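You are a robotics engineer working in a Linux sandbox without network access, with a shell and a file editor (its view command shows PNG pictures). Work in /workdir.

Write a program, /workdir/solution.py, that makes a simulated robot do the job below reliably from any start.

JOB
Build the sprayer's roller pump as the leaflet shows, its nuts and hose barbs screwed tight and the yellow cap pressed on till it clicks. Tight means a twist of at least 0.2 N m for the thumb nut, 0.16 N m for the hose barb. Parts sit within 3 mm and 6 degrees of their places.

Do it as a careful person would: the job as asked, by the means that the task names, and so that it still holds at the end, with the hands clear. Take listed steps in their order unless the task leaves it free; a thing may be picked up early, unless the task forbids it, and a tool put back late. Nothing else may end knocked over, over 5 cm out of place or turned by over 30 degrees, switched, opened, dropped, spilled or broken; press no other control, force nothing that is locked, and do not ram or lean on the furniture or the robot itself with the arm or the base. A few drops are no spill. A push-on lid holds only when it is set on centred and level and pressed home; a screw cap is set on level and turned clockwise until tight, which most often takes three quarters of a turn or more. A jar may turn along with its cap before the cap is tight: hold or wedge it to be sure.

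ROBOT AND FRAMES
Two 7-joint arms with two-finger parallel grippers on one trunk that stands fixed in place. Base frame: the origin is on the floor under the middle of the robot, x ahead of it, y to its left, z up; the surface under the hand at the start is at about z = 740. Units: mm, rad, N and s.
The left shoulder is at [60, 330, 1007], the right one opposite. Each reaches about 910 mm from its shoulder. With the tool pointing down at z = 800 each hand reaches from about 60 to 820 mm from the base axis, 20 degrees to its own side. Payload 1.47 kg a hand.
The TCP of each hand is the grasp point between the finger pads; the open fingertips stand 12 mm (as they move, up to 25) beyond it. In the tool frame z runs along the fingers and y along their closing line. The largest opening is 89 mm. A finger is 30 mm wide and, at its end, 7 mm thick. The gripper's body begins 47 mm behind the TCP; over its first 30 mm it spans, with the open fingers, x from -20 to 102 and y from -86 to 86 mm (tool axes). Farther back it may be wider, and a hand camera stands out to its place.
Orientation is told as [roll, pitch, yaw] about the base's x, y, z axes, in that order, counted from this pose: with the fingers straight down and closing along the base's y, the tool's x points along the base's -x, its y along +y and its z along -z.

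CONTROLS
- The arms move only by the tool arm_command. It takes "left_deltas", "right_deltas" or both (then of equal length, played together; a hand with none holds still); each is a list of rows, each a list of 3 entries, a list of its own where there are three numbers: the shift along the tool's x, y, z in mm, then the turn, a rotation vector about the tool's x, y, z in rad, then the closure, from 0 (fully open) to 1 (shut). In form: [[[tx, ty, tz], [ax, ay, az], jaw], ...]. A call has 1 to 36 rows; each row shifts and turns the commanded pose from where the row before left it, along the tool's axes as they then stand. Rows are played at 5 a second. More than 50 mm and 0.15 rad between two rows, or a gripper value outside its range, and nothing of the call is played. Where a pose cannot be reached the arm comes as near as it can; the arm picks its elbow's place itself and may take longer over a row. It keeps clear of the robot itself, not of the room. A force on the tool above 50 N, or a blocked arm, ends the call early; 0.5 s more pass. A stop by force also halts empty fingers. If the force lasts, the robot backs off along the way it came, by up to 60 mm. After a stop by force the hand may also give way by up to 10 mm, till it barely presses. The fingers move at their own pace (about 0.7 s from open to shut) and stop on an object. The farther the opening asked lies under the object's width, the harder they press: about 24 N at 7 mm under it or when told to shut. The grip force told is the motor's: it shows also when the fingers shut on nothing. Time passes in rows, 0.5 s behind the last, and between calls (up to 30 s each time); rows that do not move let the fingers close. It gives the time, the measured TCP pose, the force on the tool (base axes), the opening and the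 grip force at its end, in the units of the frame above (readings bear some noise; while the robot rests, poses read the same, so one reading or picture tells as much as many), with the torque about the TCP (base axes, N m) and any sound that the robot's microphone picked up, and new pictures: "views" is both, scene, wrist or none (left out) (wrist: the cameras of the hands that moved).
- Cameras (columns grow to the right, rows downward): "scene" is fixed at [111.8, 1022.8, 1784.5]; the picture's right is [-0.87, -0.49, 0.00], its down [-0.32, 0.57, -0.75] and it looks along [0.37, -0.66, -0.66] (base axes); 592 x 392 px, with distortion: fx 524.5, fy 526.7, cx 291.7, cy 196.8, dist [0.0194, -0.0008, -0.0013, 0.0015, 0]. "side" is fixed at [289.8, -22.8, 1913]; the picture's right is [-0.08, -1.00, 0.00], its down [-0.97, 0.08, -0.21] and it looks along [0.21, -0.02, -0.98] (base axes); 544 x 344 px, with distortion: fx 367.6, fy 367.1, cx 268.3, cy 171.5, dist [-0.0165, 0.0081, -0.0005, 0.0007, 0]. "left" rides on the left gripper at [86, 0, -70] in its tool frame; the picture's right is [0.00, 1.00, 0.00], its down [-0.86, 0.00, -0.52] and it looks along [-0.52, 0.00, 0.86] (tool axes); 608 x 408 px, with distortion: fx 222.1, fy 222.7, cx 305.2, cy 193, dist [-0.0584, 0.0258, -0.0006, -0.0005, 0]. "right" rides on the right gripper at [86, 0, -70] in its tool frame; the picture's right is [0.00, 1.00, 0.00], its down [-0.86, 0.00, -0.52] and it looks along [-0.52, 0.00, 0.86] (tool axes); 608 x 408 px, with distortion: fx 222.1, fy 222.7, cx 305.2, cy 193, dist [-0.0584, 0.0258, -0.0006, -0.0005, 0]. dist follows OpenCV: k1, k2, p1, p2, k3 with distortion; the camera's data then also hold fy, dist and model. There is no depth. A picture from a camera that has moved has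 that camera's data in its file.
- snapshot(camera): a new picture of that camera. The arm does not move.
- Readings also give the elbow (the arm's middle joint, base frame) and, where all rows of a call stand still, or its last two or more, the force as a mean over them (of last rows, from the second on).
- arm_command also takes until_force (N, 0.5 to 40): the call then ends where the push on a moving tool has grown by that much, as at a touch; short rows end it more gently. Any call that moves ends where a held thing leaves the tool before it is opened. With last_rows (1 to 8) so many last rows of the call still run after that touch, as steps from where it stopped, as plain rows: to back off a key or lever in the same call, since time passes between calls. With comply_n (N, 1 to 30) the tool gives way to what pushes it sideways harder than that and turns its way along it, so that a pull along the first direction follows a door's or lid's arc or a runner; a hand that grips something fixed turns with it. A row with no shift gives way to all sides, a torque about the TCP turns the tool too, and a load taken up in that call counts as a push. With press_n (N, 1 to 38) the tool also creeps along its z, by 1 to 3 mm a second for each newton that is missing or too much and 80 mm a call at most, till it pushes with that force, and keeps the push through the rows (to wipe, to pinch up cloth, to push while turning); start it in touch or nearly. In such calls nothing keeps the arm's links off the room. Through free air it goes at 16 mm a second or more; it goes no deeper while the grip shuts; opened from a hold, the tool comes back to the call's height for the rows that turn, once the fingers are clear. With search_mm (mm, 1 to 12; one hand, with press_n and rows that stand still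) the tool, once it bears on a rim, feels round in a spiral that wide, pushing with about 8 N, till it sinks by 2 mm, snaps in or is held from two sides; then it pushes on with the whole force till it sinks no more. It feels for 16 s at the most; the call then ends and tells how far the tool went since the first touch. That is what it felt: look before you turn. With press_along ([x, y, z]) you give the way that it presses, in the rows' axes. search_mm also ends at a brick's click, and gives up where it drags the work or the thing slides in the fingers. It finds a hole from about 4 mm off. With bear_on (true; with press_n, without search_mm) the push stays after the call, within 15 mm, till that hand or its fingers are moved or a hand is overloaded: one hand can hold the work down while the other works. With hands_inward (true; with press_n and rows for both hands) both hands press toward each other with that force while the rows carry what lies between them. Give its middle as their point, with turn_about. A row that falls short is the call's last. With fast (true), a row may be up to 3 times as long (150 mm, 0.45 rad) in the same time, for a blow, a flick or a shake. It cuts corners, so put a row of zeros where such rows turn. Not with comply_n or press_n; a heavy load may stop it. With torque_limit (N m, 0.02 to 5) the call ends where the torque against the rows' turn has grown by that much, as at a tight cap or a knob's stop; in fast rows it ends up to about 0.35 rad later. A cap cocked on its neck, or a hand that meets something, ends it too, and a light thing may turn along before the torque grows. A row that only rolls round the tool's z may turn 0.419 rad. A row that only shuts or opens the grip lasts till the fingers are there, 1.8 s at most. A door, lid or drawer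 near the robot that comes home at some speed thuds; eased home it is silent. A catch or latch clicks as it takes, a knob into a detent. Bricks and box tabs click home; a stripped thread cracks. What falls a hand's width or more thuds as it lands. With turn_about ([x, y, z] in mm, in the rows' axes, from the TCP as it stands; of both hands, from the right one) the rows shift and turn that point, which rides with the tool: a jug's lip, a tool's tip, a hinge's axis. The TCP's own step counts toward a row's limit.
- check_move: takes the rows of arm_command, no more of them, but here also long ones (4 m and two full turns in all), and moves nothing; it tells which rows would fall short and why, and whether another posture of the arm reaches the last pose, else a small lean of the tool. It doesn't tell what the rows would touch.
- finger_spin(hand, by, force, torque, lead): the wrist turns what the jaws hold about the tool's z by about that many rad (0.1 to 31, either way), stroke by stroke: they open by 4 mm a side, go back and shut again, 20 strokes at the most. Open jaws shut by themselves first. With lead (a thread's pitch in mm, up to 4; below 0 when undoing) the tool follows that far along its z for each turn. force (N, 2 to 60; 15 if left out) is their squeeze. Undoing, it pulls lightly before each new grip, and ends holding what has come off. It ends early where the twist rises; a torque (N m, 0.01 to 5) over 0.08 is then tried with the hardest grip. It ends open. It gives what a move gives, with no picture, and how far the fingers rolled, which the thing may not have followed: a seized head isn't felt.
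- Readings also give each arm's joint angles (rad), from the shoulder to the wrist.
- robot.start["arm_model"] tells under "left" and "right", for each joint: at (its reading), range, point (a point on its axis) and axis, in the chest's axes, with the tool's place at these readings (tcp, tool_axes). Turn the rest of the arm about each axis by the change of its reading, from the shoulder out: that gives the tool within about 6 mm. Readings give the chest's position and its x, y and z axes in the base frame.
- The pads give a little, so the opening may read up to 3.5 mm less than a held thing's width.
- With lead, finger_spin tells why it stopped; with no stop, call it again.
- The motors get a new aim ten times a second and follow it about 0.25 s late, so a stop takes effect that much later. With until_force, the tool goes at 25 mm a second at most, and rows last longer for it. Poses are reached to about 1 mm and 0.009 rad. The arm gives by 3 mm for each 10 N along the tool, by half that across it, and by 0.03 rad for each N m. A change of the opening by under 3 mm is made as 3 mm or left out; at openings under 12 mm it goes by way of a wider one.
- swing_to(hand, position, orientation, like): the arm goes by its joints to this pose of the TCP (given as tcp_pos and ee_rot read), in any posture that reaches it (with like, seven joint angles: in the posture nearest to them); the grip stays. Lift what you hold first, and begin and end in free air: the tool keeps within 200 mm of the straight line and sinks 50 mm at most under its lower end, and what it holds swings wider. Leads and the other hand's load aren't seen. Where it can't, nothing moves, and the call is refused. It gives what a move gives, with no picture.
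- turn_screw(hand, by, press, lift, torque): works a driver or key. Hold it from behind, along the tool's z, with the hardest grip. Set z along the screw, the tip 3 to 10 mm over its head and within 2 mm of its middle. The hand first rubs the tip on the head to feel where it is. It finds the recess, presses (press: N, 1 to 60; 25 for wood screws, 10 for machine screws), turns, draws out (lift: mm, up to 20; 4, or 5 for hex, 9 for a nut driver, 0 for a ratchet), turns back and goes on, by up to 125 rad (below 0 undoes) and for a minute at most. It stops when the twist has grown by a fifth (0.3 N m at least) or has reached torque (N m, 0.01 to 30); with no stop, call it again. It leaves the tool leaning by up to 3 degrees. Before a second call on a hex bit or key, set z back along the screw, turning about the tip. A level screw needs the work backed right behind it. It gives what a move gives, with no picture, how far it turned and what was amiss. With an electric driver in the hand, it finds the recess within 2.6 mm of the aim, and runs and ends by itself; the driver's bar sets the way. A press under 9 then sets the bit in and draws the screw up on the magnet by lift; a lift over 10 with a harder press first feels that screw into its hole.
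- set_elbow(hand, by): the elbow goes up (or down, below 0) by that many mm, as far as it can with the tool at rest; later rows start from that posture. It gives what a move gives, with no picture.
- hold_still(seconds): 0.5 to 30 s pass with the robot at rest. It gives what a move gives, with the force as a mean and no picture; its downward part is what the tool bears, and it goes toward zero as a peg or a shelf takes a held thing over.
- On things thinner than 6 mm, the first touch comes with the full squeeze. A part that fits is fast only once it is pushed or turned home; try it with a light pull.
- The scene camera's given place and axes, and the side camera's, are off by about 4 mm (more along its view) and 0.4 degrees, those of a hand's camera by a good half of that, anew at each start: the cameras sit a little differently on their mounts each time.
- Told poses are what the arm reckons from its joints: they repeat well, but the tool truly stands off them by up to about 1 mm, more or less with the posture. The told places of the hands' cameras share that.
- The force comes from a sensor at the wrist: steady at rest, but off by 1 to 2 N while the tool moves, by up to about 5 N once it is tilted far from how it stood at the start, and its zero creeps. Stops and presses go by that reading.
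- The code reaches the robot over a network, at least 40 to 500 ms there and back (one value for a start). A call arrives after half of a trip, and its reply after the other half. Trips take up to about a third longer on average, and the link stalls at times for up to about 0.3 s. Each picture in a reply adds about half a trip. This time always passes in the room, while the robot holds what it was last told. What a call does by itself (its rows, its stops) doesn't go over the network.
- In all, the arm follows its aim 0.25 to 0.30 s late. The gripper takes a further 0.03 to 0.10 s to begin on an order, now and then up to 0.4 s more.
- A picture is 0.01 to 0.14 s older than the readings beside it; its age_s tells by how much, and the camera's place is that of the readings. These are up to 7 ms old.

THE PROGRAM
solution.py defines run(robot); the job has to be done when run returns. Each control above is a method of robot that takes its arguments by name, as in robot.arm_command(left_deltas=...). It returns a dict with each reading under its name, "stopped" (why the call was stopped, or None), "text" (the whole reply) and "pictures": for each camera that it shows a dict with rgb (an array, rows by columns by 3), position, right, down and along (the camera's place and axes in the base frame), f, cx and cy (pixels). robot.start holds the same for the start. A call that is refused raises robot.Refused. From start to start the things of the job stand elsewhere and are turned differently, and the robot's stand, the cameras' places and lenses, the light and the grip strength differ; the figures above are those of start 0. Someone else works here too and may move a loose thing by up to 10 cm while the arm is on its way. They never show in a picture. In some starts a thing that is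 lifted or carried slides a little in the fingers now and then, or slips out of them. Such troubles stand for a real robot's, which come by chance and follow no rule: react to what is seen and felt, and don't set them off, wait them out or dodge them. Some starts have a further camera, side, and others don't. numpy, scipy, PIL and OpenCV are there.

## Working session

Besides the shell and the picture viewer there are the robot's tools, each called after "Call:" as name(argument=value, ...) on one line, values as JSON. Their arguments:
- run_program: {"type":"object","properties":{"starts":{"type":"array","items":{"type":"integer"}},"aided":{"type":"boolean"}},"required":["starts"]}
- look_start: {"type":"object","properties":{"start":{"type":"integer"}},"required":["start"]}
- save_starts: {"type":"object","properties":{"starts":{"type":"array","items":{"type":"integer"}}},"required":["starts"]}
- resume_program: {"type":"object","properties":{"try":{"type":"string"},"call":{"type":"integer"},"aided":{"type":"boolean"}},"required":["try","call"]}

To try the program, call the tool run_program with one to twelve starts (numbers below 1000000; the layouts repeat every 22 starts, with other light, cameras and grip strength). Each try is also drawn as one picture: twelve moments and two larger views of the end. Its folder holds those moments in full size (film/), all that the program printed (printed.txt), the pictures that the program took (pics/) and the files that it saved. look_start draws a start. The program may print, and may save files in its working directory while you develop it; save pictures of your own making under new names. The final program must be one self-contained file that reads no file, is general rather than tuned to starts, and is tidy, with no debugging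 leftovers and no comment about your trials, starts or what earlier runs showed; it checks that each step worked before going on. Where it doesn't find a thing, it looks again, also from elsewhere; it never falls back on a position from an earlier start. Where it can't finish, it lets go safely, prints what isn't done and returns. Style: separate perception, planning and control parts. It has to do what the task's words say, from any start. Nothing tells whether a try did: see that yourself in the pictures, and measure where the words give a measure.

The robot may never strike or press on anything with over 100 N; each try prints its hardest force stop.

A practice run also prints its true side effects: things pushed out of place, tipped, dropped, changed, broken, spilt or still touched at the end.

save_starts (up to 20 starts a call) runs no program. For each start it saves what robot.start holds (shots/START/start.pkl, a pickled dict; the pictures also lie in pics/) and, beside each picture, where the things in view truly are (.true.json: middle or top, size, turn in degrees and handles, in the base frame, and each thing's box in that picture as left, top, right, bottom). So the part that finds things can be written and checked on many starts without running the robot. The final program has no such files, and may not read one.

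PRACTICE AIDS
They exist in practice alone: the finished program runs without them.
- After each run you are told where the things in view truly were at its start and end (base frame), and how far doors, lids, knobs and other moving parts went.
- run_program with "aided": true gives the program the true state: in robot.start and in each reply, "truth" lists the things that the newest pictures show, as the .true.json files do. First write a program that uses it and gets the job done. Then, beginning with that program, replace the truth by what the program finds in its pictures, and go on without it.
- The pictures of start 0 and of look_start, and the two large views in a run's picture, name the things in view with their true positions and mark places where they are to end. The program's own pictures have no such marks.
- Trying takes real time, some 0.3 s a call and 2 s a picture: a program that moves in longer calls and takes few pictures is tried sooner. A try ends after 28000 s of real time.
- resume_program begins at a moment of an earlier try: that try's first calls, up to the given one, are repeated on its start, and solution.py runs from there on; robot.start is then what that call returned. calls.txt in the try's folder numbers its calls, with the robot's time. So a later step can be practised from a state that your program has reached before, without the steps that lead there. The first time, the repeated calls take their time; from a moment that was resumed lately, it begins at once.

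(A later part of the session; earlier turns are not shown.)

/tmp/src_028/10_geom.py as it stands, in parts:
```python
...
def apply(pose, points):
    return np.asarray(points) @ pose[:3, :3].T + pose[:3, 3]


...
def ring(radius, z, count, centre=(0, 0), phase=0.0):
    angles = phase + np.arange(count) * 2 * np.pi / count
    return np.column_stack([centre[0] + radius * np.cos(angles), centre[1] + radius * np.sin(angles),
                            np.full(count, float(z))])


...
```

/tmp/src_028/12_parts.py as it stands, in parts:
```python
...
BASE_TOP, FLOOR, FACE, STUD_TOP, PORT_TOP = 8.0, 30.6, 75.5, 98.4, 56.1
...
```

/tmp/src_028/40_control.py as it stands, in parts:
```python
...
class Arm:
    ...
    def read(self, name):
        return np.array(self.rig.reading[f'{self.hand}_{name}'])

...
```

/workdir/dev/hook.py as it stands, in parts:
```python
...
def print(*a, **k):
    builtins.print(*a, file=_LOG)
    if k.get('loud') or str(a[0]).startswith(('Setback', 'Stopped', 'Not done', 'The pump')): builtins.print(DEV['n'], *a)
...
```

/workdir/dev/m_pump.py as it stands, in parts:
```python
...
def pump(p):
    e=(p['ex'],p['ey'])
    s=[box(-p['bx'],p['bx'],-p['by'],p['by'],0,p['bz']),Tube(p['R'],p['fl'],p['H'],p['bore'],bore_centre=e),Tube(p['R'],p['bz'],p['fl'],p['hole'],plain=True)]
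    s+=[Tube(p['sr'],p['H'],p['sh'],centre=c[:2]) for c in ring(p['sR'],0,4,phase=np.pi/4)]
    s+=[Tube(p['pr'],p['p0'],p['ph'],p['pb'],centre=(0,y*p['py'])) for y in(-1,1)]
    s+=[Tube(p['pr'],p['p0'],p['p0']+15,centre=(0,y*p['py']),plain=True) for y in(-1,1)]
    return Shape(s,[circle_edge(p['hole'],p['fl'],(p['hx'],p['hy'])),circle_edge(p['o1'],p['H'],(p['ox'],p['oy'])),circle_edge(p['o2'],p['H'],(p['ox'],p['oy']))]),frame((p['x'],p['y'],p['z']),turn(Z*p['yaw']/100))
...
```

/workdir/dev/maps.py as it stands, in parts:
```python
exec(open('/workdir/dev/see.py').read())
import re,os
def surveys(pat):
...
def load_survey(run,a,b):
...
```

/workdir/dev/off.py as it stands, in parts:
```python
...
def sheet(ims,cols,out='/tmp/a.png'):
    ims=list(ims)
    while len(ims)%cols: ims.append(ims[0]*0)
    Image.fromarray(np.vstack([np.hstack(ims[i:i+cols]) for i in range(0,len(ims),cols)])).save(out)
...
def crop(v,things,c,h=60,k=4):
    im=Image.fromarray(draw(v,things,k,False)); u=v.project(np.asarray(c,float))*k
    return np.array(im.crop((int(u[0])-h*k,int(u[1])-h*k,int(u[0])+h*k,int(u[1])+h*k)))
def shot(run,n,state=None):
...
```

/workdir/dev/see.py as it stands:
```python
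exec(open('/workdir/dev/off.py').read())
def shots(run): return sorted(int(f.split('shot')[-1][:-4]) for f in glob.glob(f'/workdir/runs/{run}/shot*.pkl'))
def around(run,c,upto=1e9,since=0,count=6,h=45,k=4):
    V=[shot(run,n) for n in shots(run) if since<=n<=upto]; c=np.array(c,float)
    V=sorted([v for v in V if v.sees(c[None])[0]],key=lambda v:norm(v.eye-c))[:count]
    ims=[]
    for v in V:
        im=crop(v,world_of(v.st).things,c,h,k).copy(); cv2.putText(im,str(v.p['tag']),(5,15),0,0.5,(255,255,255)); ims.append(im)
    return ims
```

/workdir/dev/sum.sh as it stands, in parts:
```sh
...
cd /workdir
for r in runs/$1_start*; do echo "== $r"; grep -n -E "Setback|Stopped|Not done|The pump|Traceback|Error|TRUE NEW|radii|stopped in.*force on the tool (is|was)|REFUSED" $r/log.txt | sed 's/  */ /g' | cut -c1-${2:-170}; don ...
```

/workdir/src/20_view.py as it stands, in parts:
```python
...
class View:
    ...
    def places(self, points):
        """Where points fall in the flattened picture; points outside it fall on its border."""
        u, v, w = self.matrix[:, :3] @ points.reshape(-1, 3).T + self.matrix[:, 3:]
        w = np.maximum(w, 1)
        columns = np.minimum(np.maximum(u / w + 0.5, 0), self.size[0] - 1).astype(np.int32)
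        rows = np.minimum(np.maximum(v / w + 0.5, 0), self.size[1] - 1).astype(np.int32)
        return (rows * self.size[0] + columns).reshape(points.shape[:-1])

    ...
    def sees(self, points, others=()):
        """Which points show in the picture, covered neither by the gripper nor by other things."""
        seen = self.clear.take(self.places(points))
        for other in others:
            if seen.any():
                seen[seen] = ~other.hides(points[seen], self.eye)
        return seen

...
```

Call:
run_program(starts=[148,136,144,119,101,149,118,109,146,150,107,143], aided=true)

```text
start 148: the program ran to its end; ended at 624 s after 232 calls; force stops 0; side effects: none; picture: runs/032_start148/film.png
truly, at the start (base frame, mm): slotted rotor middle [716.0, 203.0, 795.0], turned -86.0 degrees; pump roller middle [684.0, -81.0, 762.0], turned 86.0 degrees; pump roller middle [605.0, -323.0, 762.0], turned 33.0 degrees; pump roller middle [355.0, -200.0, 762.0], turned -75.0 degrees; pump roller middle [724.0, -17.0, 762.0], turned -67.0 degrees; pump roller middle [644.0, -68.0, 762.0], turned 88.0 degrees; pump roller middle [711.0, 34.0, 762.0], turned 160.0 degrees; pump roller middle [461.0, -25.0, 762.0], turned -80.0 degrees; pump roller middle [732.0, -176.0, 762.0], turned -133.0 degrees; end plate middle [626.0, 559.0, 752.0], turned 133.0 degrees; shaft seal middle [725.0, 176.0, 744.0], turned 69.0 degrees; pump bearing middle [658.0, 373.0, 745.0], turned -160.0 degrees; thumb nut middle [417.0, 160.0, 751.0], turned -26.0 degrees; thumb nut middle [488.0, 185.0, 751.0], turned 109.0 degrees; thumb nut middle [396.0, -281.0, 751.0], turned -21.0 degrees; thumb nut middle [467.0, -70.0, 751.0], turned 116.0 degrees
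truly, at the end (base frame, mm): slotted rotor middle [600.0, 100.0, 808.0], turned -90.0 degrees; pump roller middle [602.0, 126.0, 823.0], turned 99.0 degrees; pump roller middle [569.0, 86.0, 823.0], turned -127.0 degrees; pump roller middle [747.0, 82.0, 750.0], turned 81.0 degrees; pump roller middle [725.0, -15.0, 762.0], turned -74.0 degrees; pump roller middle [659.0, 103.0, 824.0], turned -141.0 degrees; pump roller middle [691.0, -38.0, 749.0], turned 5.0 degrees; pump roller middle [753.0, 46.0, 750.0], turned 99.0 degrees; pump roller middle [732.0, -176.0, 762.0], turned -133.0 degrees; end plate middle [626.0, 559.0, 752.0], turned 133.0 degrees; shaft seal middle [725.0, 176.0, 744.0], turned 69.0 degrees; pump bearing middle [658.0, 373.0, 745.0], turned -160.0 degrees; thumb nut middle [417.0, 160.0, 751.0], turned -26.0 degrees; thumb nut middle [488.0, 185.0, 751.0], turned 109.0 degrees; thumb nut middle [396.0, -281.0, 751.0], turned -21.0 degrees; thumb nut middle [467.0, -70.0, 751.0], turned 116.0 degrees
42 mode A

start 136: the program ran to its end; ended at 463 s after 224 calls; force stops 0; side effects: none; picture: runs/032_start136/film.png
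truly, at the start (base frame, mm): slotted rotor middle [454.0, 77.0, 795.0], turned -22.0 degrees; pump roller middle [697.0, -206.0, 762.0], turned 97.0 degrees; pump roller middle [455.0, -203.0, 762.0], turned -78.0 degrees; pump roller middle [729.0, -280.0, 762.0], turned 67.0 degrees; pump roller middle [450.0, -65.0, 762.0], turned -66.0 degrees; pump roller middle [521.0, -120.0, 762.0], turned 17.0 degrees; pump roller middle [756.0, -173.0, 762.0], turned 147.0 degrees; pump roller middle [477.0, -359.0, 762.0], turned -16.0 degrees; pump roller middle [522.0, -255.0, 762.0], turned 127.0 degrees; end plate middle [521.0, 393.0, 752.0], turned -55.0 degrees; shaft seal middle [862.0, 350.0, 744.0], turned -99.0 degrees; pump bearing middle [771.0, 297.0, 745.0], turned 76.0 degrees; thumb nut middle [593.0, -454.0, 751.0], turned 91.0 degrees; thumb nut middle [763.0, -429.0, 751.0], turned -63.0 degrees; thumb nut middle [406.0, -286.0, 751.0], turned -156.0 degrees; thumb nut middle [773.0, 39.0, 751.0], turned 31.0 degrees
truly, at the end (base frame, mm): slotted rotor middle [650.0, 0.0, 808.0], turned 0.0 degrees; pump roller middle [790.0, -39.0, 750.0], turned -106.0 degrees; pump roller middle [778.0, -151.0, 749.0], turned -69.0 degrees; pump roller middle [729.0, -280.0, 762.0], turned 67.0 degrees; pump roller middle [716.0, 106.0, 757.0], turned -124.0 degrees; pump roller middle [628.0, 37.0, 824.0], turned 173.0 degrees; pump roller middle [756.0, -175.0, 762.0], turned 146.0 degrees; pump roller middle [781.0, -81.0, 750.0], turned 55.0 degrees; pump roller middle [793.0, 21.0, 749.0], turned -80.0 degrees; end plate middle [521.0, 393.0, 752.0], turned -55.0 degrees; shaft seal middle [862.0, 350.0, 744.0], turned -99.0 degrees; pump bearing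 middle [771.0, 297.0, 745.0], turned 76.0 degrees; thumb nut middle [593.0, -454.0, 751.0], turned 91.0 degrees; thumb nut middle [763.0, -429.0, 751.0], turned -63.0 degrees; thumb nut middle [406.0, -286.0, 751.0], turned -156.0 degrees; thumb nut middle [774.0, 40.0, 751.0], turned 32.0 degrees
42 mode A

start 144: the program ran to its end; ended at 585 s after 230 calls; force stops 0; side effects: none; picture: runs/032_start144/film.png
truly, at the start (base frame, mm): slotted rotor middle [357.0, 215.0, 792.0], turned 103.0 degrees; pump roller middle [729.0, 146.0, 762.0], turned -25.0 degrees; pump roller middle [395.0, -123.0, 762.0], turned 24.0 degrees; pump roller middle [484.0, -341.0, 762.0], turned 11.0 degrees; pump roller middle [476.0, -24.0, 762.0], turned -81.0 degrees; pump roller middle [598.0, -407.0, 762.0], turned 68.0 degrees; pump roller middle [732.0, -29.0, 762.0], turned 161.0 degrees; pump roller middle [780.0, -139.0, 762.0], turned 178.0 degrees; pump roller middle [724.0, -289.0, 762.0], turned 110.0 degrees; end plate middle [711.0, 579.0, 752.0], turned -20.0 degrees; shaft seal middle [733.0, 260.0, 744.0], turned -172.0 degrees; pump bearing middle [620.0, 316.0, 745.0], turned 38.0 degrees; thumb nut middle [747.0, 86.0, 751.0], turned -7.0 degrees; thumb nut middle [451.0, 98.0, 751.0], turned -168.0 degrees; thumb nut middle [574.0, -324.0, 751.0], turned 71.0 degrees; thumb nut middle [693.0, -138.0, 751.0], turned 10.0 degrees
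truly, at the end (base frame, mm): slotted rotor middle [600.0, 100.0, 808.0], turned -180.0 degrees; pump roller middle [581.0, 58.0, 824.0], turned 132.0 degrees; pump roller middle [801.0, 11.0, 750.0], turned 34.0 degrees; pump roller middle [625.0, 72.0, 824.0], turned -170.0 degrees; pump roller middle [636.0, 111.0, 824.0], turned -106.0 degrees; pump roller middle [570.0, 90.0, 823.0], turned -178.0 degrees; pump roller middle [732.0, -29.0, 762.0], turned 161.0 degrees; pump roller middle [780.0, -139.0, 762.0], turned 178.0 degrees; pump roller middle [599.0, 42.0, 824.0], turned 146.0 degrees; end plate middle [711.0, 579.0, 752.0], turned -20.0 degrees; shaft seal middle [733.0, 260.0, 744.0], turned -172.0 degrees; pump bearing middle [620.0, 316.0, 745.0], turned 38.0 degrees; thumb nut middle [747.0, 86.0, 751.0], turned -7.0 degrees; thumb nut middle [451.0, 98.0, 751.0], turned -168.0 degrees; thumb nut middle [574.0, -324.0, 751.0], turned 71.0 degrees; thumb nut middle [693.0, -138.0, 751.0], turned 10.0 degrees
42 mode A

start 119: the program ran to its end; ended at 544 s after 226 calls; force stops 0; side effects: none; picture: runs/032_start119/film.png
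truly, at the start (base frame, mm): slotted rotor middle [674.0, 255.0, 795.0], turned 180.0 degrees; pump roller middle [478.0, -190.0, 762.0], turned -93.0 degrees; pump roller middle [481.0, 228.0, 762.0], turned 28.0 degrees; pump roller middle [759.0, 135.0, 762.0], turned -112.0 degrees; pump roller middle [668.0, -237.0, 762.0], turned 6.0 degrees; pump roller middle [541.0, -284.0, 762.0], turned 137.0 degrees; pump roller middle [766.0, -253.0, 762.0], turned -154.0 degrees; pump roller middle [612.0, -376.0, 762.0], turned -101.0 degrees; pump roller middle [751.0, 55.0, 762.0], turned 87.0 degrees; end plate middle [588.0, 565.0, 752.0], turned -36.0 degrees; shaft seal middle [431.0, 368.0, 744.0], turned 40.0 degrees; pump bearing middle [781.0, 387.0, 745.0], turned -39.0 degrees; thumb nut middle [672.0, -83.0, 751.0], turned 7.0 degrees; thumb nut middle [472.0, 21.0, 751.0], turned -168.0 degrees; thumb nut middle [383.0, 22.0, 751.0], turned -94.0 degrees; thumb nut middle [692.0, -35.0, 751.0], turned -162.0 degrees
truly, at the end (base frame, mm): slotted rotor middle [600.0, 100.0, 808.0], turned 180.0 degrees; pump roller middle [638.0, 166.0, 757.0], turned -127.0 degrees; pump roller middle [658.0, 402.0, 749.0], turned -49.0 degrees; pump roller middle [727.0, 124.0, 750.0], turned -83.0 degrees; pump roller middle [566.0, 118.0, 837.0], turned -47.0 degrees; pump roller middle [578.0, 123.0, 792.0], turned 94.0 degrees; pump roller middle [403.0, 334.0, 750.0], turned -121.0 degrees; pump roller middle [585.0, 120.0, 836.0], turned -131.0 degrees; pump roller middle [751.0, 55.0, 762.0], turned 87.0 degrees; end plate middle [588.0, 565.0, 752.0], turned -36.0 degrees; shaft seal middle [431.0, 369.0, 744.0], turned 40.0 degrees; pump bearing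 middle [781.0, 387.0, 745.0], turned -39.0 degrees; thumb nut middle [672.0, -83.0, 751.0], turned 7.0 degrees; thumb nut middle [472.0, 21.0, 751.0], turned -168.0 degrees; thumb nut middle [383.0, 22.0, 751.0], turned -94.0 degrees; thumb nut middle [692.0, -35.0, 751.0], turned -162.0 degrees
42 mode A

start 101: the program ran to its end; ended at 622 s after 347 calls; force stops 0; side effects: none; picture: runs/032_start101/film.png
truly, at the start (base frame, mm): slotted rotor middle [687.0, 336.0, 795.0], turned 27.0 degrees; pump roller middle [493.0, -33.0, 762.0], turned -166.0 degrees; pump roller middle [476.0, 71.0, 762.0], turned 149.0 degrees; pump roller middle [423.0, -57.0, 762.0], turned 16.0 degrees; pump roller middle [740.0, -233.0, 762.0], turned 92.0 degrees; pump roller middle [692.0, -202.0, 762.0], turned 82.0 degrees; pump roller middle [415.0, 117.0, 762.0], turned -114.0 degrees; pump roller middle [380.0, -295.0, 762.0], turned -123.0 degrees; pump roller middle [561.0, -325.0, 762.0], turned -168.0 degrees; end plate middle [625.0, 542.0, 752.0], turned 68.0 degrees; shaft seal middle [750.0, 224.0, 744.0], turned -80.0 degrees; pump bearing middle [459.0, 321.0, 745.0], turned -32.0 degrees; thumb nut middle [730.0, -41.0, 751.0], turned -143.0 degrees; thumb nut middle [654.0, -335.0, 751.0], turned 11.0 degrees; thumb nut middle [444.0, -148.0, 751.0], turned -82.0 degrees; thumb nut middle [673.0, -144.0, 751.0], turned -177.0 degrees
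truly, at the end (base frame, mm): 
42 mode C
45 Setback: the rotor is not where it was.

start 149: the program ran to its end; ended at 644 s after 375 calls; force stops 0; side effects: none; picture: runs/032_start149/film.png
truly, at the start (base frame, mm): slotted rotor middle [695.0, 317.0, 795.0], turned -76.0 degrees; pump roller middle [446.0, 134.0, 762.0], turned 107.0 degrees; pump roller middle [462.0, -31.0, 762.0], turned -174.0 degrees; pump roller middle [774.0, -34.0, 762.0], turned -93.0 degrees; pump roller middle [356.0, -136.0, 762.0], turned 97.0 degrees; pump roller middle [410.0, -205.0, 762.0], turned 82.0 degrees; pump roller middle [786.0, -154.0, 762.0], turned -22.0 degrees; pump roller middle [712.0, -13.0, 762.0], turned -99.0 degrees; pump roller middle [757.0, -211.0, 762.0], turned 47.0 degrees; end plate middle [612.0, 602.0, 752.0], turned 102.0 degrees; shaft seal middle [503.0, 462.0, 744.0], turned -52.0 degrees; pump bearing middle [451.0, 213.0, 745.0], turned -127.0 degrees; thumb nut middle [412.0, 45.0, 751.0], turned 35.0 degrees; thumb nut middle [661.0, -290.0, 751.0], turned 160.0 degrees; thumb nut middle [738.0, 67.0, 751.0], turned 157.0 degrees; thumb nut middle [647.0, -51.0, 751.0], turned -179.0 degrees
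truly, at the end (base frame, mm): slotted rotor middle [601.0, 100.0, 808.0], turned -90.0 degrees; pump roller middle [445.0, 137.0, 762.0], turned 108.0 degrees; pump roller middle [462.0, -31.0, 762.0], turned -174.0 degrees; pump roller middle [774.0, -34.0, 762.0], turned -93.0 degrees; pump roller middle [356.0, -136.0, 762.0], turned 97.0 degrees; pump roller middle [410.0, -205.0, 762.0], turned 82.0 degrees; pump roller middle [786.0, -154.0, 762.0], turned -22.0 degrees; pump roller middle [712.0, -13.0, 762.0], turned -99.0 degrees; pump roller middle [757.0, -211.0, 762.0], turned 47.0 degrees; end plate middle [601.0, 100.0, 827.0], turned 0.0 degrees; shaft seal middle [614.0, 61.0, 827.0], turned 160.0 degrees; pump bearing middle [907.0, -486.0, 758.0], turned -85.0 degrees; thumb nut middle [568.0, 117.0, 834.0], turned 58.0 degrees; thumb nut middle [448.0, 113.0, 753.0], turned 104.0 degrees; thumb nut middle [738.0, 67.0, 751.0], turned 157.0 degrees; thumb nut middle [620.0, 141.0, 836.0], turned 144.0 degrees
42 mode C
67 Setback: the end plate is not where it was.
121 Setback: the end plate has shifted in the fingers.

start 118: the program ran to its end; ended at 633 s after 317 calls; force stops 0; side effects: pump roller on the floor; picture: runs/032_start118/film.png
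truly, at the start (base frame, mm): slotted rotor middle [384.0, 197.0, 795.0], turned -128.0 degrees; pump roller middle [485.0, 49.0, 762.0], turned -53.0 degrees; pump roller middle [848.0, -21.0, 762.0], turned 105.0 degrees; pump roller middle [764.0, -97.0, 762.0], turned 133.0 degrees; pump roller middle [655.0, -66.0, 762.0], turned 179.0 degrees; pump roller middle [691.0, 303.0, 762.0], turned 80.0 degrees; pump roller middle [418.0, -20.0, 762.0], turned 72.0 degrees; pump roller middle [378.0, -14.0, 762.0], turned 35.0 degrees; pump roller middle [407.0, -145.0, 762.0], turned -165.0 degrees; end plate middle [540.0, 624.0, 752.0], turned -156.0 degrees; shaft seal middle [481.0, 273.0, 744.0], turned 167.0 degrees; pump bearing middle [808.0, 578.0, 745.0], turned 89.0 degrees; thumb nut middle [722.0, 177.0, 751.0], turned 178.0 degrees; thumb nut middle [558.0, -235.0, 751.0], turned -94.0 degrees; thumb nut middle [784.0, -28.0, 751.0], turned 0.0 degrees; thumb nut middle [489.0, 115.0, 751.0], turned 149.0 degrees
truly, at the end (base frame, mm): slotted rotor middle [600.0, 200.0, 808.0], turned -135.0 degrees; pump roller middle [273.0, -384.0, 750.0], turned -111.0 degrees; pump roller middle [848.0, -21.0, 762.0], turned 105.0 degrees; pump roller middle [764.0, -97.0, 762.0], turned 133.0 degrees; pump roller middle [655.0, -66.0, 762.0], turned 179.0 degrees; pump roller middle [690.0, 302.0, 762.0], turned 81.0 degrees; pump roller middle [273.0, -669.0, 10.0], turned -82.0 degrees; pump roller middle [322.0, -50.0, 750.0], turned -19.0 degrees; pump roller middle [407.0, -145.0, 762.0], turned -165.0 degrees; end plate middle [601.0, 200.0, 827.0], turned 180.0 degrees; shaft seal middle [599.0, 199.0, 863.0], turned 139.0 degrees; pump bearing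 middle [505.0, 172.0, 750.0], turned 64.0 degrees; thumb nut middle [720.0, 168.0, 751.0], turned 134.0 degrees; thumb nut middle [263.0, -67.0, 753.0], turned 30.0 degrees; thumb nut middle [460.0, -28.0, 752.0], turned 133.0 degrees; thumb nut middle [710.0, 304.0, 753.0], turned -16.0 degrees
42 mode C

start 109: the program ran to its end; ended at 496 s after 299 calls; force stops 0; side effects: pump guard on the floor; picture: runs/032_start109/film.png
truly, at the start (base frame, mm): slotted rotor middle [753.0, 396.0, 795.0], turned -90.0 degrees; pump roller middle [844.0, -348.0, 762.0], turned 25.0 degrees; pump roller middle [675.0, -227.0, 762.0], turned 33.0 degrees; pump roller middle [742.0, -192.0, 762.0], turned -136.0 degrees; pump roller middle [364.0, -192.0, 762.0], turned 3.0 degrees; pump roller middle [468.0, -204.0, 762.0], turned -10.0 degrees; pump roller middle [440.0, -356.0, 762.0], turned 170.0 degrees; pump roller middle [715.0, -127.0, 762.0], turned -57.0 degrees; pump roller middle [770.0, -409.0, 762.0], turned -158.0 degrees; end plate middle [536.0, 424.0, 752.0], turned -51.0 degrees; shaft seal middle [748.0, -72.0, 744.0], turned 21.0 degrees; pump bearing middle [726.0, 121.0, 745.0], turned -170.0 degrees; thumb nut middle [820.0, -232.0, 751.0], turned -54.0 degrees; thumb nut middle [747.0, 22.0, 751.0], turned 6.0 degrees; thumb nut middle [473.0, -48.0, 751.0], turned 167.0 degrees; thumb nut middle [749.0, -265.0, 751.0], turned 159.0 degrees
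truly, at the end (base frame, mm): slotted rotor middle [601.0, 0.0, 808.0], turned -135.0 degrees; pump roller middle [844.0, -348.0, 762.0], turned 25.0 degrees; pump roller middle [675.0, -227.0, 762.0], turned 33.0 degrees; pump roller middle [742.0, -192.0, 762.0], turned -136.0 degrees; pump roller middle [364.0, -192.0, 762.0], turned 3.0 degrees; pump roller middle [468.0, -204.0, 762.0], turned -10.0 degrees; pump roller middle [440.0, -356.0, 762.0], turned 170.0 degrees; pump roller middle [715.0, -127.0, 762.0], turned -57.0 degrees; pump roller middle [770.0, -409.0, 762.0], turned -158.0 degrees; end plate middle [601.0, 0.0, 827.0], turned -90.0 degrees; shaft seal middle [618.0, 52.0, 827.0], turned -48.0 degrees; pump bearing middle [595.0, 37.0, 841.0], turned -24.0 degrees; thumb nut middle [628.0, 29.0, 841.0], turned -86.0 degrees; thumb nut middle [747.0, 22.0, 751.0], turned 6.0 degrees; thumb nut middle [652.0, 22.0, 836.0], turned -103.0 degrees; thumb nut middle [700.0, 6.0, 751.0], turned -49.0 degrees
42 mode C

start 146: the program ran to its end; ended at 220 s after 118 calls; force stops 0; side effects: none; picture: runs/032_start146/film.png
truly, at the start (base frame, mm): slotted rotor middle [673.0, 306.0, 795.0], turned 170.0 degrees; pump roller middle [388.0, 67.0, 762.0], turned 9.0 degrees; pump roller middle [569.0, -322.0, 762.0], turned 39.0 degrees; pump roller middle [656.0, -93.0, 762.0], turned 19.0 degrees; pump roller middle [754.0, -125.0, 762.0], turned 69.0 degrees; pump roller middle [706.0, -195.0, 762.0], turned 68.0 degrees; pump roller middle [404.0, 140.0, 762.0], turned 134.0 degrees; pump roller middle [478.0, -102.0, 762.0], turned -87.0 degrees; pump roller middle [585.0, -226.0, 766.0], turned -90.0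 degrees; end plate middle [514.0, 474.0, 752.0], turned -110.0 degrees; shaft seal middle [466.0, 233.0, 744.0], turned -42.0 degrees; pump bearing middle [659.0, 484.0, 745.0], turned -122.0 degrees; thumb nut middle [688.0, -316.0, 751.0], turned 84.0 degrees; thumb nut middle [632.0, -351.0, 751.0], turned -77.0 degrees; thumb nut middle [446.0, 28.0, 751.0], turned -118.0 degrees; thumb nut middle [786.0, -237.0, 751.0], turned -80.0 degrees
truly, at the end (base frame, mm): slotted rotor middle [600.0, 100.0, 808.0], turned 135.0 degrees; pump roller middle [388.0, 67.0, 762.0], turned 9.0 degrees; pump roller middle [569.0, -322.0, 762.0], turned 39.0 degrees; pump roller middle [656.0, -93.0, 762.0], turned 19.0 degrees; pump roller middle [754.0, -125.0, 762.0], turned 69.0 degrees; pump roller middle [706.0, -195.0, 762.0], turned 68.0 degrees; pump roller middle [404.0, 140.0, 762.0], turned 134.0 degrees; pump roller middle [478.0, -102.0, 762.0], turned -87.0 degrees; pump roller middle [585.0, -226.0, 766.0], turned -90.0 degrees; end plate middle [784.0, 118.0, 755.0], turned 21.0 degrees; shaft seal middle [466.0, 233.0, 744.0], turned -42.0 degrees; pump bearing middle [659.0, 484.0, 745.0], turned -122.0 degrees; thumb nut middle [688.0, -316.0, 751.0], turned 84.0 degrees; thumb nut middle [632.0, -351.0, 751.0], turned -77.0 degrees; thumb nut middle [446.0, 28.0, 751.0], turned -118.0 degrees; thumb nut middle [786.0, -237.0, 751.0], turned -80.0 degrees
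43 mode B

start 150: the program ran to its end; ended at 199 s after 117 calls; force stops 0; side effects: none; picture: runs/032_start150/film.png
truly, at the start (base frame, mm): slotted rotor middle [662.0, 296.0, 795.0], turned 116.0 degrees; pump roller middle [718.0, -18.0, 762.0], turned 6.0 degrees; pump roller middle [446.0, 12.0, 762.0], turned -148.0 degrees; pump roller middle [489.0, -32.0, 762.0], turned 91.0 degrees; pump roller middle [412.0, -136.0, 762.0], turned 147.0 degrees; pump roller middle [466.0, -107.0, 762.0], turned -129.0 degrees; pump roller middle [759.0, -200.0, 762.0], turned 107.0 degrees; pump roller middle [669.0, -452.0, 762.0], turned 118.0 degrees; pump roller middle [459.0, -194.0, 762.0], turned 45.0 degrees; end plate middle [409.0, 454.0, 752.0], turned -79.0 degrees; shaft seal middle [482.0, 75.0, 744.0], turned 82.0 degrees; pump bearing middle [423.0, 189.0, 745.0], turned 14.0 degrees; thumb nut middle [732.0, 123.0, 751.0], turned -137.0 degrees; thumb nut middle [743.0, -98.0, 751.0], turned -163.0 degrees; thumb nut middle [415.0, -51.0, 751.0], turned 93.0 degrees; thumb nut middle [376.0, -217.0, 751.0], turned -139.0 degrees
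truly, at the end (base frame, mm): slotted rotor middle [601.0, 0.0, 808.0], turned 90.0 degrees; pump roller middle [718.0, -18.0, 762.0], turned 6.0 degrees; pump roller middle [446.0, 12.0, 762.0], turned -148.0 degrees; pump roller middle [489.0, -32.0, 762.0], turned 91.0 degrees; pump roller middle [412.0, -136.0, 762.0], turned 147.0 degrees; pump roller middle [466.0, -107.0, 762.0], turned -129.0 degrees; pump roller middle [759.0, -200.0, 762.0], turned 107.0 degrees; pump roller middle [669.0, -452.0, 762.0], turned 118.0 degrees; pump roller middle [459.0, -194.0, 762.0], turned 45.0 degrees; end plate middle [575.0, 177.0, 792.0], turned -120.0 degrees; shaft seal middle [482.0, 75.0, 744.0], turned 82.0 degrees; pump bearing middle [423.0, 189.0, 745.0], turned 14.0 degrees; thumb nut middle [732.0, 123.0, 751.0], turned -137.0 degrees; thumb nut middle [743.0, -98.0, 751.0], turned -163.0 degrees; thumb nut middle [415.0, -51.0, 751.0], turned 93.0 degrees; thumb nut middle [376.0, -217.0, 751.0], turned -139.0 degrees
42 mode B

start 107: the program ran to its end; ended at 198 s after 95 calls; force stops 0; side effects: none; picture: runs/032_start107/film.png
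truly, at the start (base frame, mm): slotted rotor middle [508.0, 212.0, 795.0], turned 138.0 degrees; pump roller middle [521.0, 81.0, 762.0], turned -55.0 degrees; pump roller middle [509.0, -73.0, 762.0], turned 166.0 degrees; pump roller middle [790.0, 8.0, 762.0], turned -89.0 degrees; pump roller middle [535.0, -307.0, 762.0], turned -100.0 degrees; pump roller middle [520.0, -163.0, 762.0], turned 179.0 degrees; pump roller middle [729.0, -167.0, 762.0], turned 168.0 degrees; pump roller middle [510.0, -21.0, 762.0], turned -150.0 degrees; pump roller middle [703.0, -387.0, 762.0], turned -171.0 degrees; end plate middle [573.0, 458.0, 752.0], turned -148.0 degrees; shaft seal middle [845.0, 391.0, 744.0], turned 62.0 degrees; pump bearing middle [716.0, 343.0, 745.0], turned -61.0 degrees; thumb nut middle [766.0, -225.0, 751.0], turned 30.0 degrees; thumb nut middle [442.0, -226.0, 751.0], turned 109.0 degrees; thumb nut middle [759.0, -293.0, 751.0], turned -10.0 degrees; thumb nut middle [408.0, -135.0, 751.0], turned 31.0 degrees
truly, at the end (base frame, mm): slotted rotor middle [650.0, 50.0, 808.0], turned 134.0 degrees; pump roller middle [521.0, 81.0, 762.0], turned -55.0 degrees; pump roller middle [509.0, -73.0, 762.0], turned 166.0 degrees; pump roller middle [790.0, 8.0, 762.0], turned -89.0 degrees; pump roller middle [535.0, -307.0, 762.0], turned -100.0 degrees; pump roller middle [520.0, -163.0, 762.0], turned 179.0 degrees; pump roller middle [729.0, -167.0, 762.0], turned 168.0 degrees; pump roller middle [510.0, -21.0, 762.0], turned -150.0 degrees; pump roller middle [703.0, -387.0, 762.0], turned -171.0 degrees; end plate middle [573.0, 458.0, 752.0], turned -148.0 degrees; shaft seal middle [845.0, 391.0, 744.0], turned 62.0 degrees;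 pump bearing middle [716.0, 343.0, 745.0], turned -61.0 degrees; thumb nut middle [766.0, -225.0, 751.0], turned 30.0 degrees; thumb nut middle [442.0, -226.0, 751.0], turned 109.0 degrees; thumb nut middle [759.0, -293.0, 751.0], turned -10.0 degrees; thumb nut middle [408.0, -135.0, 751.0], turned 31.0 degrees
42 mode D

start 143: the program ran to its end; ended at 178 s after 96 calls; force stops 0; side effects: none; picture: runs/032_start143/film.png
truly, at the start (base frame, mm): slotted rotor middle [408.0, 56.0, 795.0], turned 170.0 degrees; pump roller middle [381.0, -137.0, 762.0], turned 93.0 degrees; pump roller middle [651.0, -212.0, 762.0], turned 157.0 degrees; pump roller middle [756.0, 27.0, 762.0], turned -62.0 degrees; pump roller middle [624.0, -68.0, 762.0], turned 100.0 degrees; pump roller middle [628.0, -286.0, 762.0], turned -92.0 degrees; pump roller middle [746.0, -16.0, 762.0], turned -46.0 degrees; pump roller middle [736.0, -85.0, 762.0], turned -170.0 degrees; pump roller middle [665.0, -122.0, 762.0], turned 178.0 degrees; end plate middle [599.0, 473.0, 752.0], turned -96.0 degrees; shaft seal middle [675.0, 302.0, 744.0], turned -88.0 degrees; pump bearing middle [843.0, 401.0, 745.0], turned -132.0 degrees; thumb nut middle [734.0, 220.0, 751.0], turned 160.0 degrees; thumb nut middle [392.0, -200.0, 751.0], turned 133.0 degrees; thumb nut middle [449.0, -220.0, 751.0], turned 133.0 degrees; thumb nut middle [779.0, -237.0, 751.0], turned -2.0 degrees
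truly, at the end (base frame, mm): slotted rotor middle [607.0, 88.0, 820.0], turned -155.0 degrees; pump roller middle [381.0, -137.0, 762.0], turned 93.0 degrees; pump roller middle [651.0, -212.0, 762.0], turned 157.0 degrees; pump roller middle [756.0, 27.0, 762.0], turned -62.0 degrees; pump roller middle [624.0, -68.0, 762.0], turned 100.0 degrees; pump roller middle [628.0, -286.0, 762.0], turned -92.0 degrees; pump roller middle [746.0, -16.0, 762.0], turned -46.0 degrees; pump roller middle [736.0, -85.0, 762.0], turned -170.0 degrees; pump roller middle [665.0, -122.0, 762.0], turned 178.0 degrees; end plate middle [599.0, 473.0, 752.0], turned -96.0 degrees; shaft seal middle [675.0, 302.0, 744.0], turned -88.0 degrees; pump bearing middle [843.0, 401.0, 745.0], turned -132.0 degrees; thumb nut middle [734.0, 220.0, 751.0], turned 160.0 degrees; thumb nut middle [392.0, -200.0, 751.0], turned 133.0 degrees; thumb nut middle [449.0, -220.0, 751.0], turned 133.0 degrees; thumb nut middle [779.0, -237.0, 751.0], turned -2.0 degrees
42 mode D
```

```bash
cd /workdir; ls runs | tail -13 | tr '\n' ' '; echo; grep -E "TRUE NEW|dropped|Setback|stopped|== state" runs/032_start118/log.txt | sed 's/  */ /g' | cut -c1-150 | head -40; for s in 101 149; do echo == $s; grep -B3 -E "Setback" runs/032_start$s/log.txt | sed 's/  */ /g' | cut -c1-200; done
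```

```text
028_start44 032_start101 032_start107 032_start109 032_start118 032_start119 032_start136 032_start143 032_start144 032_start146 032_start148 032_start149 032_start150 
== state 0
== state 42
== state 42 next rotor 2
== state 63 next end plate 1
 # TRUE NEW 80 end plate [601.0, 200.0, 827.0] 0
 # dropped thumb nut [ 1.71 -12.27 0. ]
 # TRUE NEW 101 thumb nut [720.0, 168.0, 751.0] 0
 # TRUE NEW 101 thumb nut [710.0, 304.0, 753.0] 90
 # dropped thumb nut [8.58 1.07 0. ]
 # TRUE NEW 114 pump roller [273.0, -384.0, 750.0] 90
 # TRUE NEW 114 pump roller [273.0, -669.0, 10.0] 90
 # TRUE NEW 114 pump roller [322.0, -50.0, 750.0] 90
 # TRUE NEW 114 thumb nut [263.0, -67.0, 753.0] 90
 # dropped seal [-0.56 -1.61 0. ]
 # TRUE NEW 125 shaft seal [599.0, 199.0, 863.0] 26
133 l arm_c 25 {'until_force': 3} t256 [430. 233.5 770.6] F [ 0.7 0. -0.5] w 19.7 g 20.2 tw 0.02 {'stopped': 'stopped in row 25 (left hand): touch'} 
148 r arm_c 25 {'until_force': 3} t286 [374.8 138.6 789.3] F [0.7 0.5 0.8] w 19.7 g 21.5 tw 0.03 {'stopped': 'stopped in row 24 (right hand): touch'} 
 # dropped hose barb [-0.53 5.45 0. ]
== state 163
== state 206
218 r arm_c 25 {'until_force': 3} t435 [ 662.6 -177.3 774.5] F [-0.2 0.4 0.3] w 25.2 g 27.5 tw 0.01 {'stopped': 'stopped in row 25 (right hand): touch
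 # dropped thumb nut [-2.49 -7.51 0. ]
 # TRUE NEW 236 thumb nut [460.0, -28.0, 752.0] 66
244 l arm_c 25 {'until_force': 3} t482 [635.3 600.4 769.5] F [-0.2 0. -0.1] w 34.8 g 27.2 tw 0.03 {'stopped': 'stopped in row 25 (left hand): touch'} 
 # dropped bearing [-10.7 -3.42 0. ]
 # TRUE NEW 262 pump bearing [505.0, 172.0, 750.0] 15
 # dropped cap [1. 8.58 0. ]
== state 270
== state 317
== 101
43 l swing t90 [686.8 336.7 904.2] F [ 0.2 -0.2 0.1] w 88.7 g 0.1 tw 0.01 cpu23.7
44 l arm_c 1 t91 [686.7 336.6 905.3] F [0.2 0. 0.4] w 28.8 g 0.0 tw 0.00 
 # A 45 rotor(685.3,334.8,739.9 y-18.6) 0.02 moved [-1.58 -1.24 0.02] err [-96.76 -39.25 2.36] tilt 25 yaw 26.0
Setback: the rotor is not where it was.
== 149
66 l arm_c 1 t128 [611.4 603.1 833.2] F [ 0.3 -0.2 0.2] w 61.2 g 0.0 tw -0.01 
 # TRUE NEW 67 end plate [562.0, 609.0, 752.0] 0
 # A 67 end plate(610.5,603.4,739.6 y16.2) 0.06 moved [-0.9 0.76 -0.02] err [48.48 -5.59 -0.35] tilt 0 yaw 101.0
Setback: the end plate is not where it was.
--
119 l arm_c 3 t225 [561. 607.6 838.4] F [ 0. -0.2 -2.9] w 45.9 g 24.2 tw -0.01 
120 l swing t227 [600.8 99.8 942.1] F [ 0.7 0.2 -3.1] w 45.3 g 22.9 tw -0.02 
 # held 121 end p | [ 0.58 -0.2 0.04] [-0. -0. -1.9] 0.26 | [ 0.14 -0.16 1.93] [ 0.1 -3.2 -3.3] 0.26 true [1.28 1.26 5.92] tilt 1
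Setback: the end plate has shifted in the fingers.
```

```bash
cd /workdir; cat > /tmp/v.py <<'E'
exec(open('/workdir/dev/see.py').read())
ims=[]
for s in (148,136,144,119,101,149,118,109,146,150,107,143):
    r=f'032_start{s}'; n=shots(r)[-2]; v=shot(r,n); c=v.st['pump'][:3,3]+[0,0,80]
    if s==146: c=np.array([740,118,750.])
    im=crop(v,[],c,75,2).copy(); cv2.putText(im,str(s),(5,15),0,0.5,(255,255,0)); ims.append(im)
sheet(ims,4)
E
python /tmp/v.py
```

```text
(no output)
```

View /tmp/a.png

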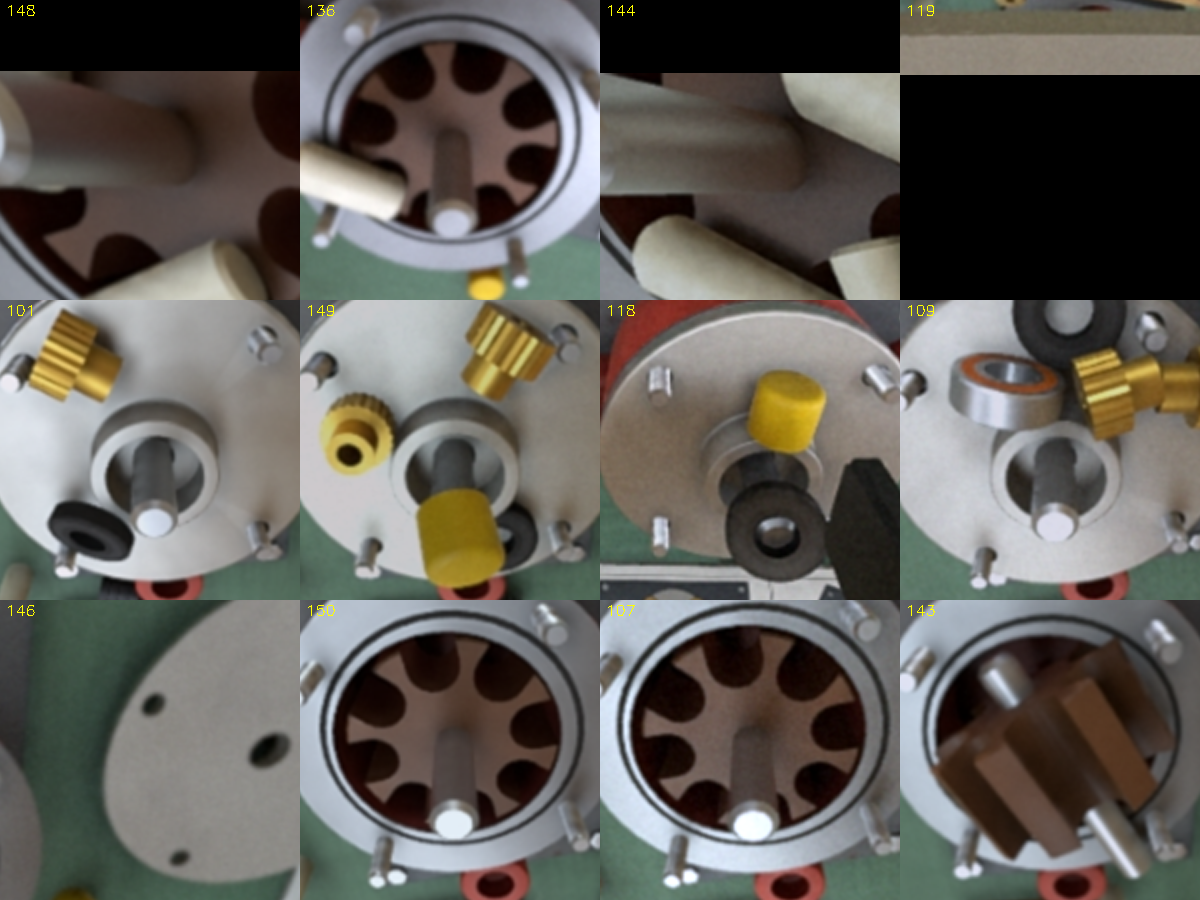

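```bash
cd /workdir; cat > /tmp/h.py <<'E'
__name__='x'
exec(open('/workdir/dev/maps.py').read())
print(surveys('032*'))
for run in ('032_start148','032_start136','032_start144','032_start119','032_start107','032_start150','028_start40'):
    V,w,T=load_survey(*surveys(run)[0]); D={}
    for v in V:
        P=apply(w.pump.pose,ring(58,FACE,8)); P=P[v.sees(P+Z,[w.pump])]
        D.setdefault('face',[]).append(v.image.reshape(-1,3)[v.places(P)])
        for t in T:
            if t['name']=='pump roller' and t['tilt']<5:
                P=np.array(t['centre'])+np.vstack([ring(4,z,6) for z in (-12,0,12,20)]); P=P[v.sees(P,[w.pump])]
                D.setdefault('roller',[]).append(v.image.reshape(-1,3)[v.places(P)])
    print(run[-3:],*[(n,np.percentile(np.log((np.vstack(x)[:,2]+2)/(np.vstack(x)[:,1]+2)),[3,15,50,85,97]).round(2)) for n,x in D.items()])
E
python /tmp/h.py | sed "s/032_start//g; s/array//g" | tr -d "'"
```

```text
[(101, 0, 42), (101, 45, 87), (101, 226, 269), (101, 304, 347), (107, 0, 42), (107, 53, 95), (109, 0, 42), (109, 164, 207), (109, 256, 299), (118, 0, 42), (118, 163, 206), (118, 270, 317), (119, 0, 42), (119, 99, 142), (119, 176, 226), (136, 0, 42), (136, 97, 148), (136, 182, 224), (143, 0, 42), (143, 54, 96), (144, 0, 42), (144, 97, 147), (144, 180, 230), (146, 0, 43), (146, 76, 118), (148, 0, 42), (148, 98, 147), (148, 181, 232), (149, 0, 42), (149, 68, 110), (149, 126, 168), (149, 255, 298), (149, 333, 375), (150, 0, 42), (150, 75, 117)]
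148 (face, ([-0.08, -0.02,  0.06,  0.08,  0.08])) (roller, ([-0.22, -0.16, -0.09, -0.03, -0.01]))
136 (face, ([-0.07,  0.01,  0.06,  0.09,  0.1 ])) (roller, ([-0.34, -0.24, -0.12, -0.04,  0.  ]))
144 (face, ([-0.1 , -0.01,  0.07,  0.08,  0.09])) (roller, ([-0.22, -0.14, -0.08,  0.03,  0.08]))
119 (face, ([-0.09, -0.  ,  0.05,  0.07,  0.09])) (roller, ([-0.23, -0.12, -0.07, -0.  ,  0.04]))
107 (face, ([-0.07,  0.  ,  0.07,  0.09,  0.1 ])) (roller, ([-0.3 , -0.2 , -0.1 , -0.01,  0.05]))
150 (face, ([-0.08, -0.02,  0.06,  0.07,  0.08])) (roller, ([-0.27, -0.17, -0.1 , -0.05, -0.03]))
t40 (face, ([-0.09, -0.01,  0.06,  0.08,  0.09])) (roller, ([-0.36, -0.24, -0.1 , -0.01,  0.02]))
```

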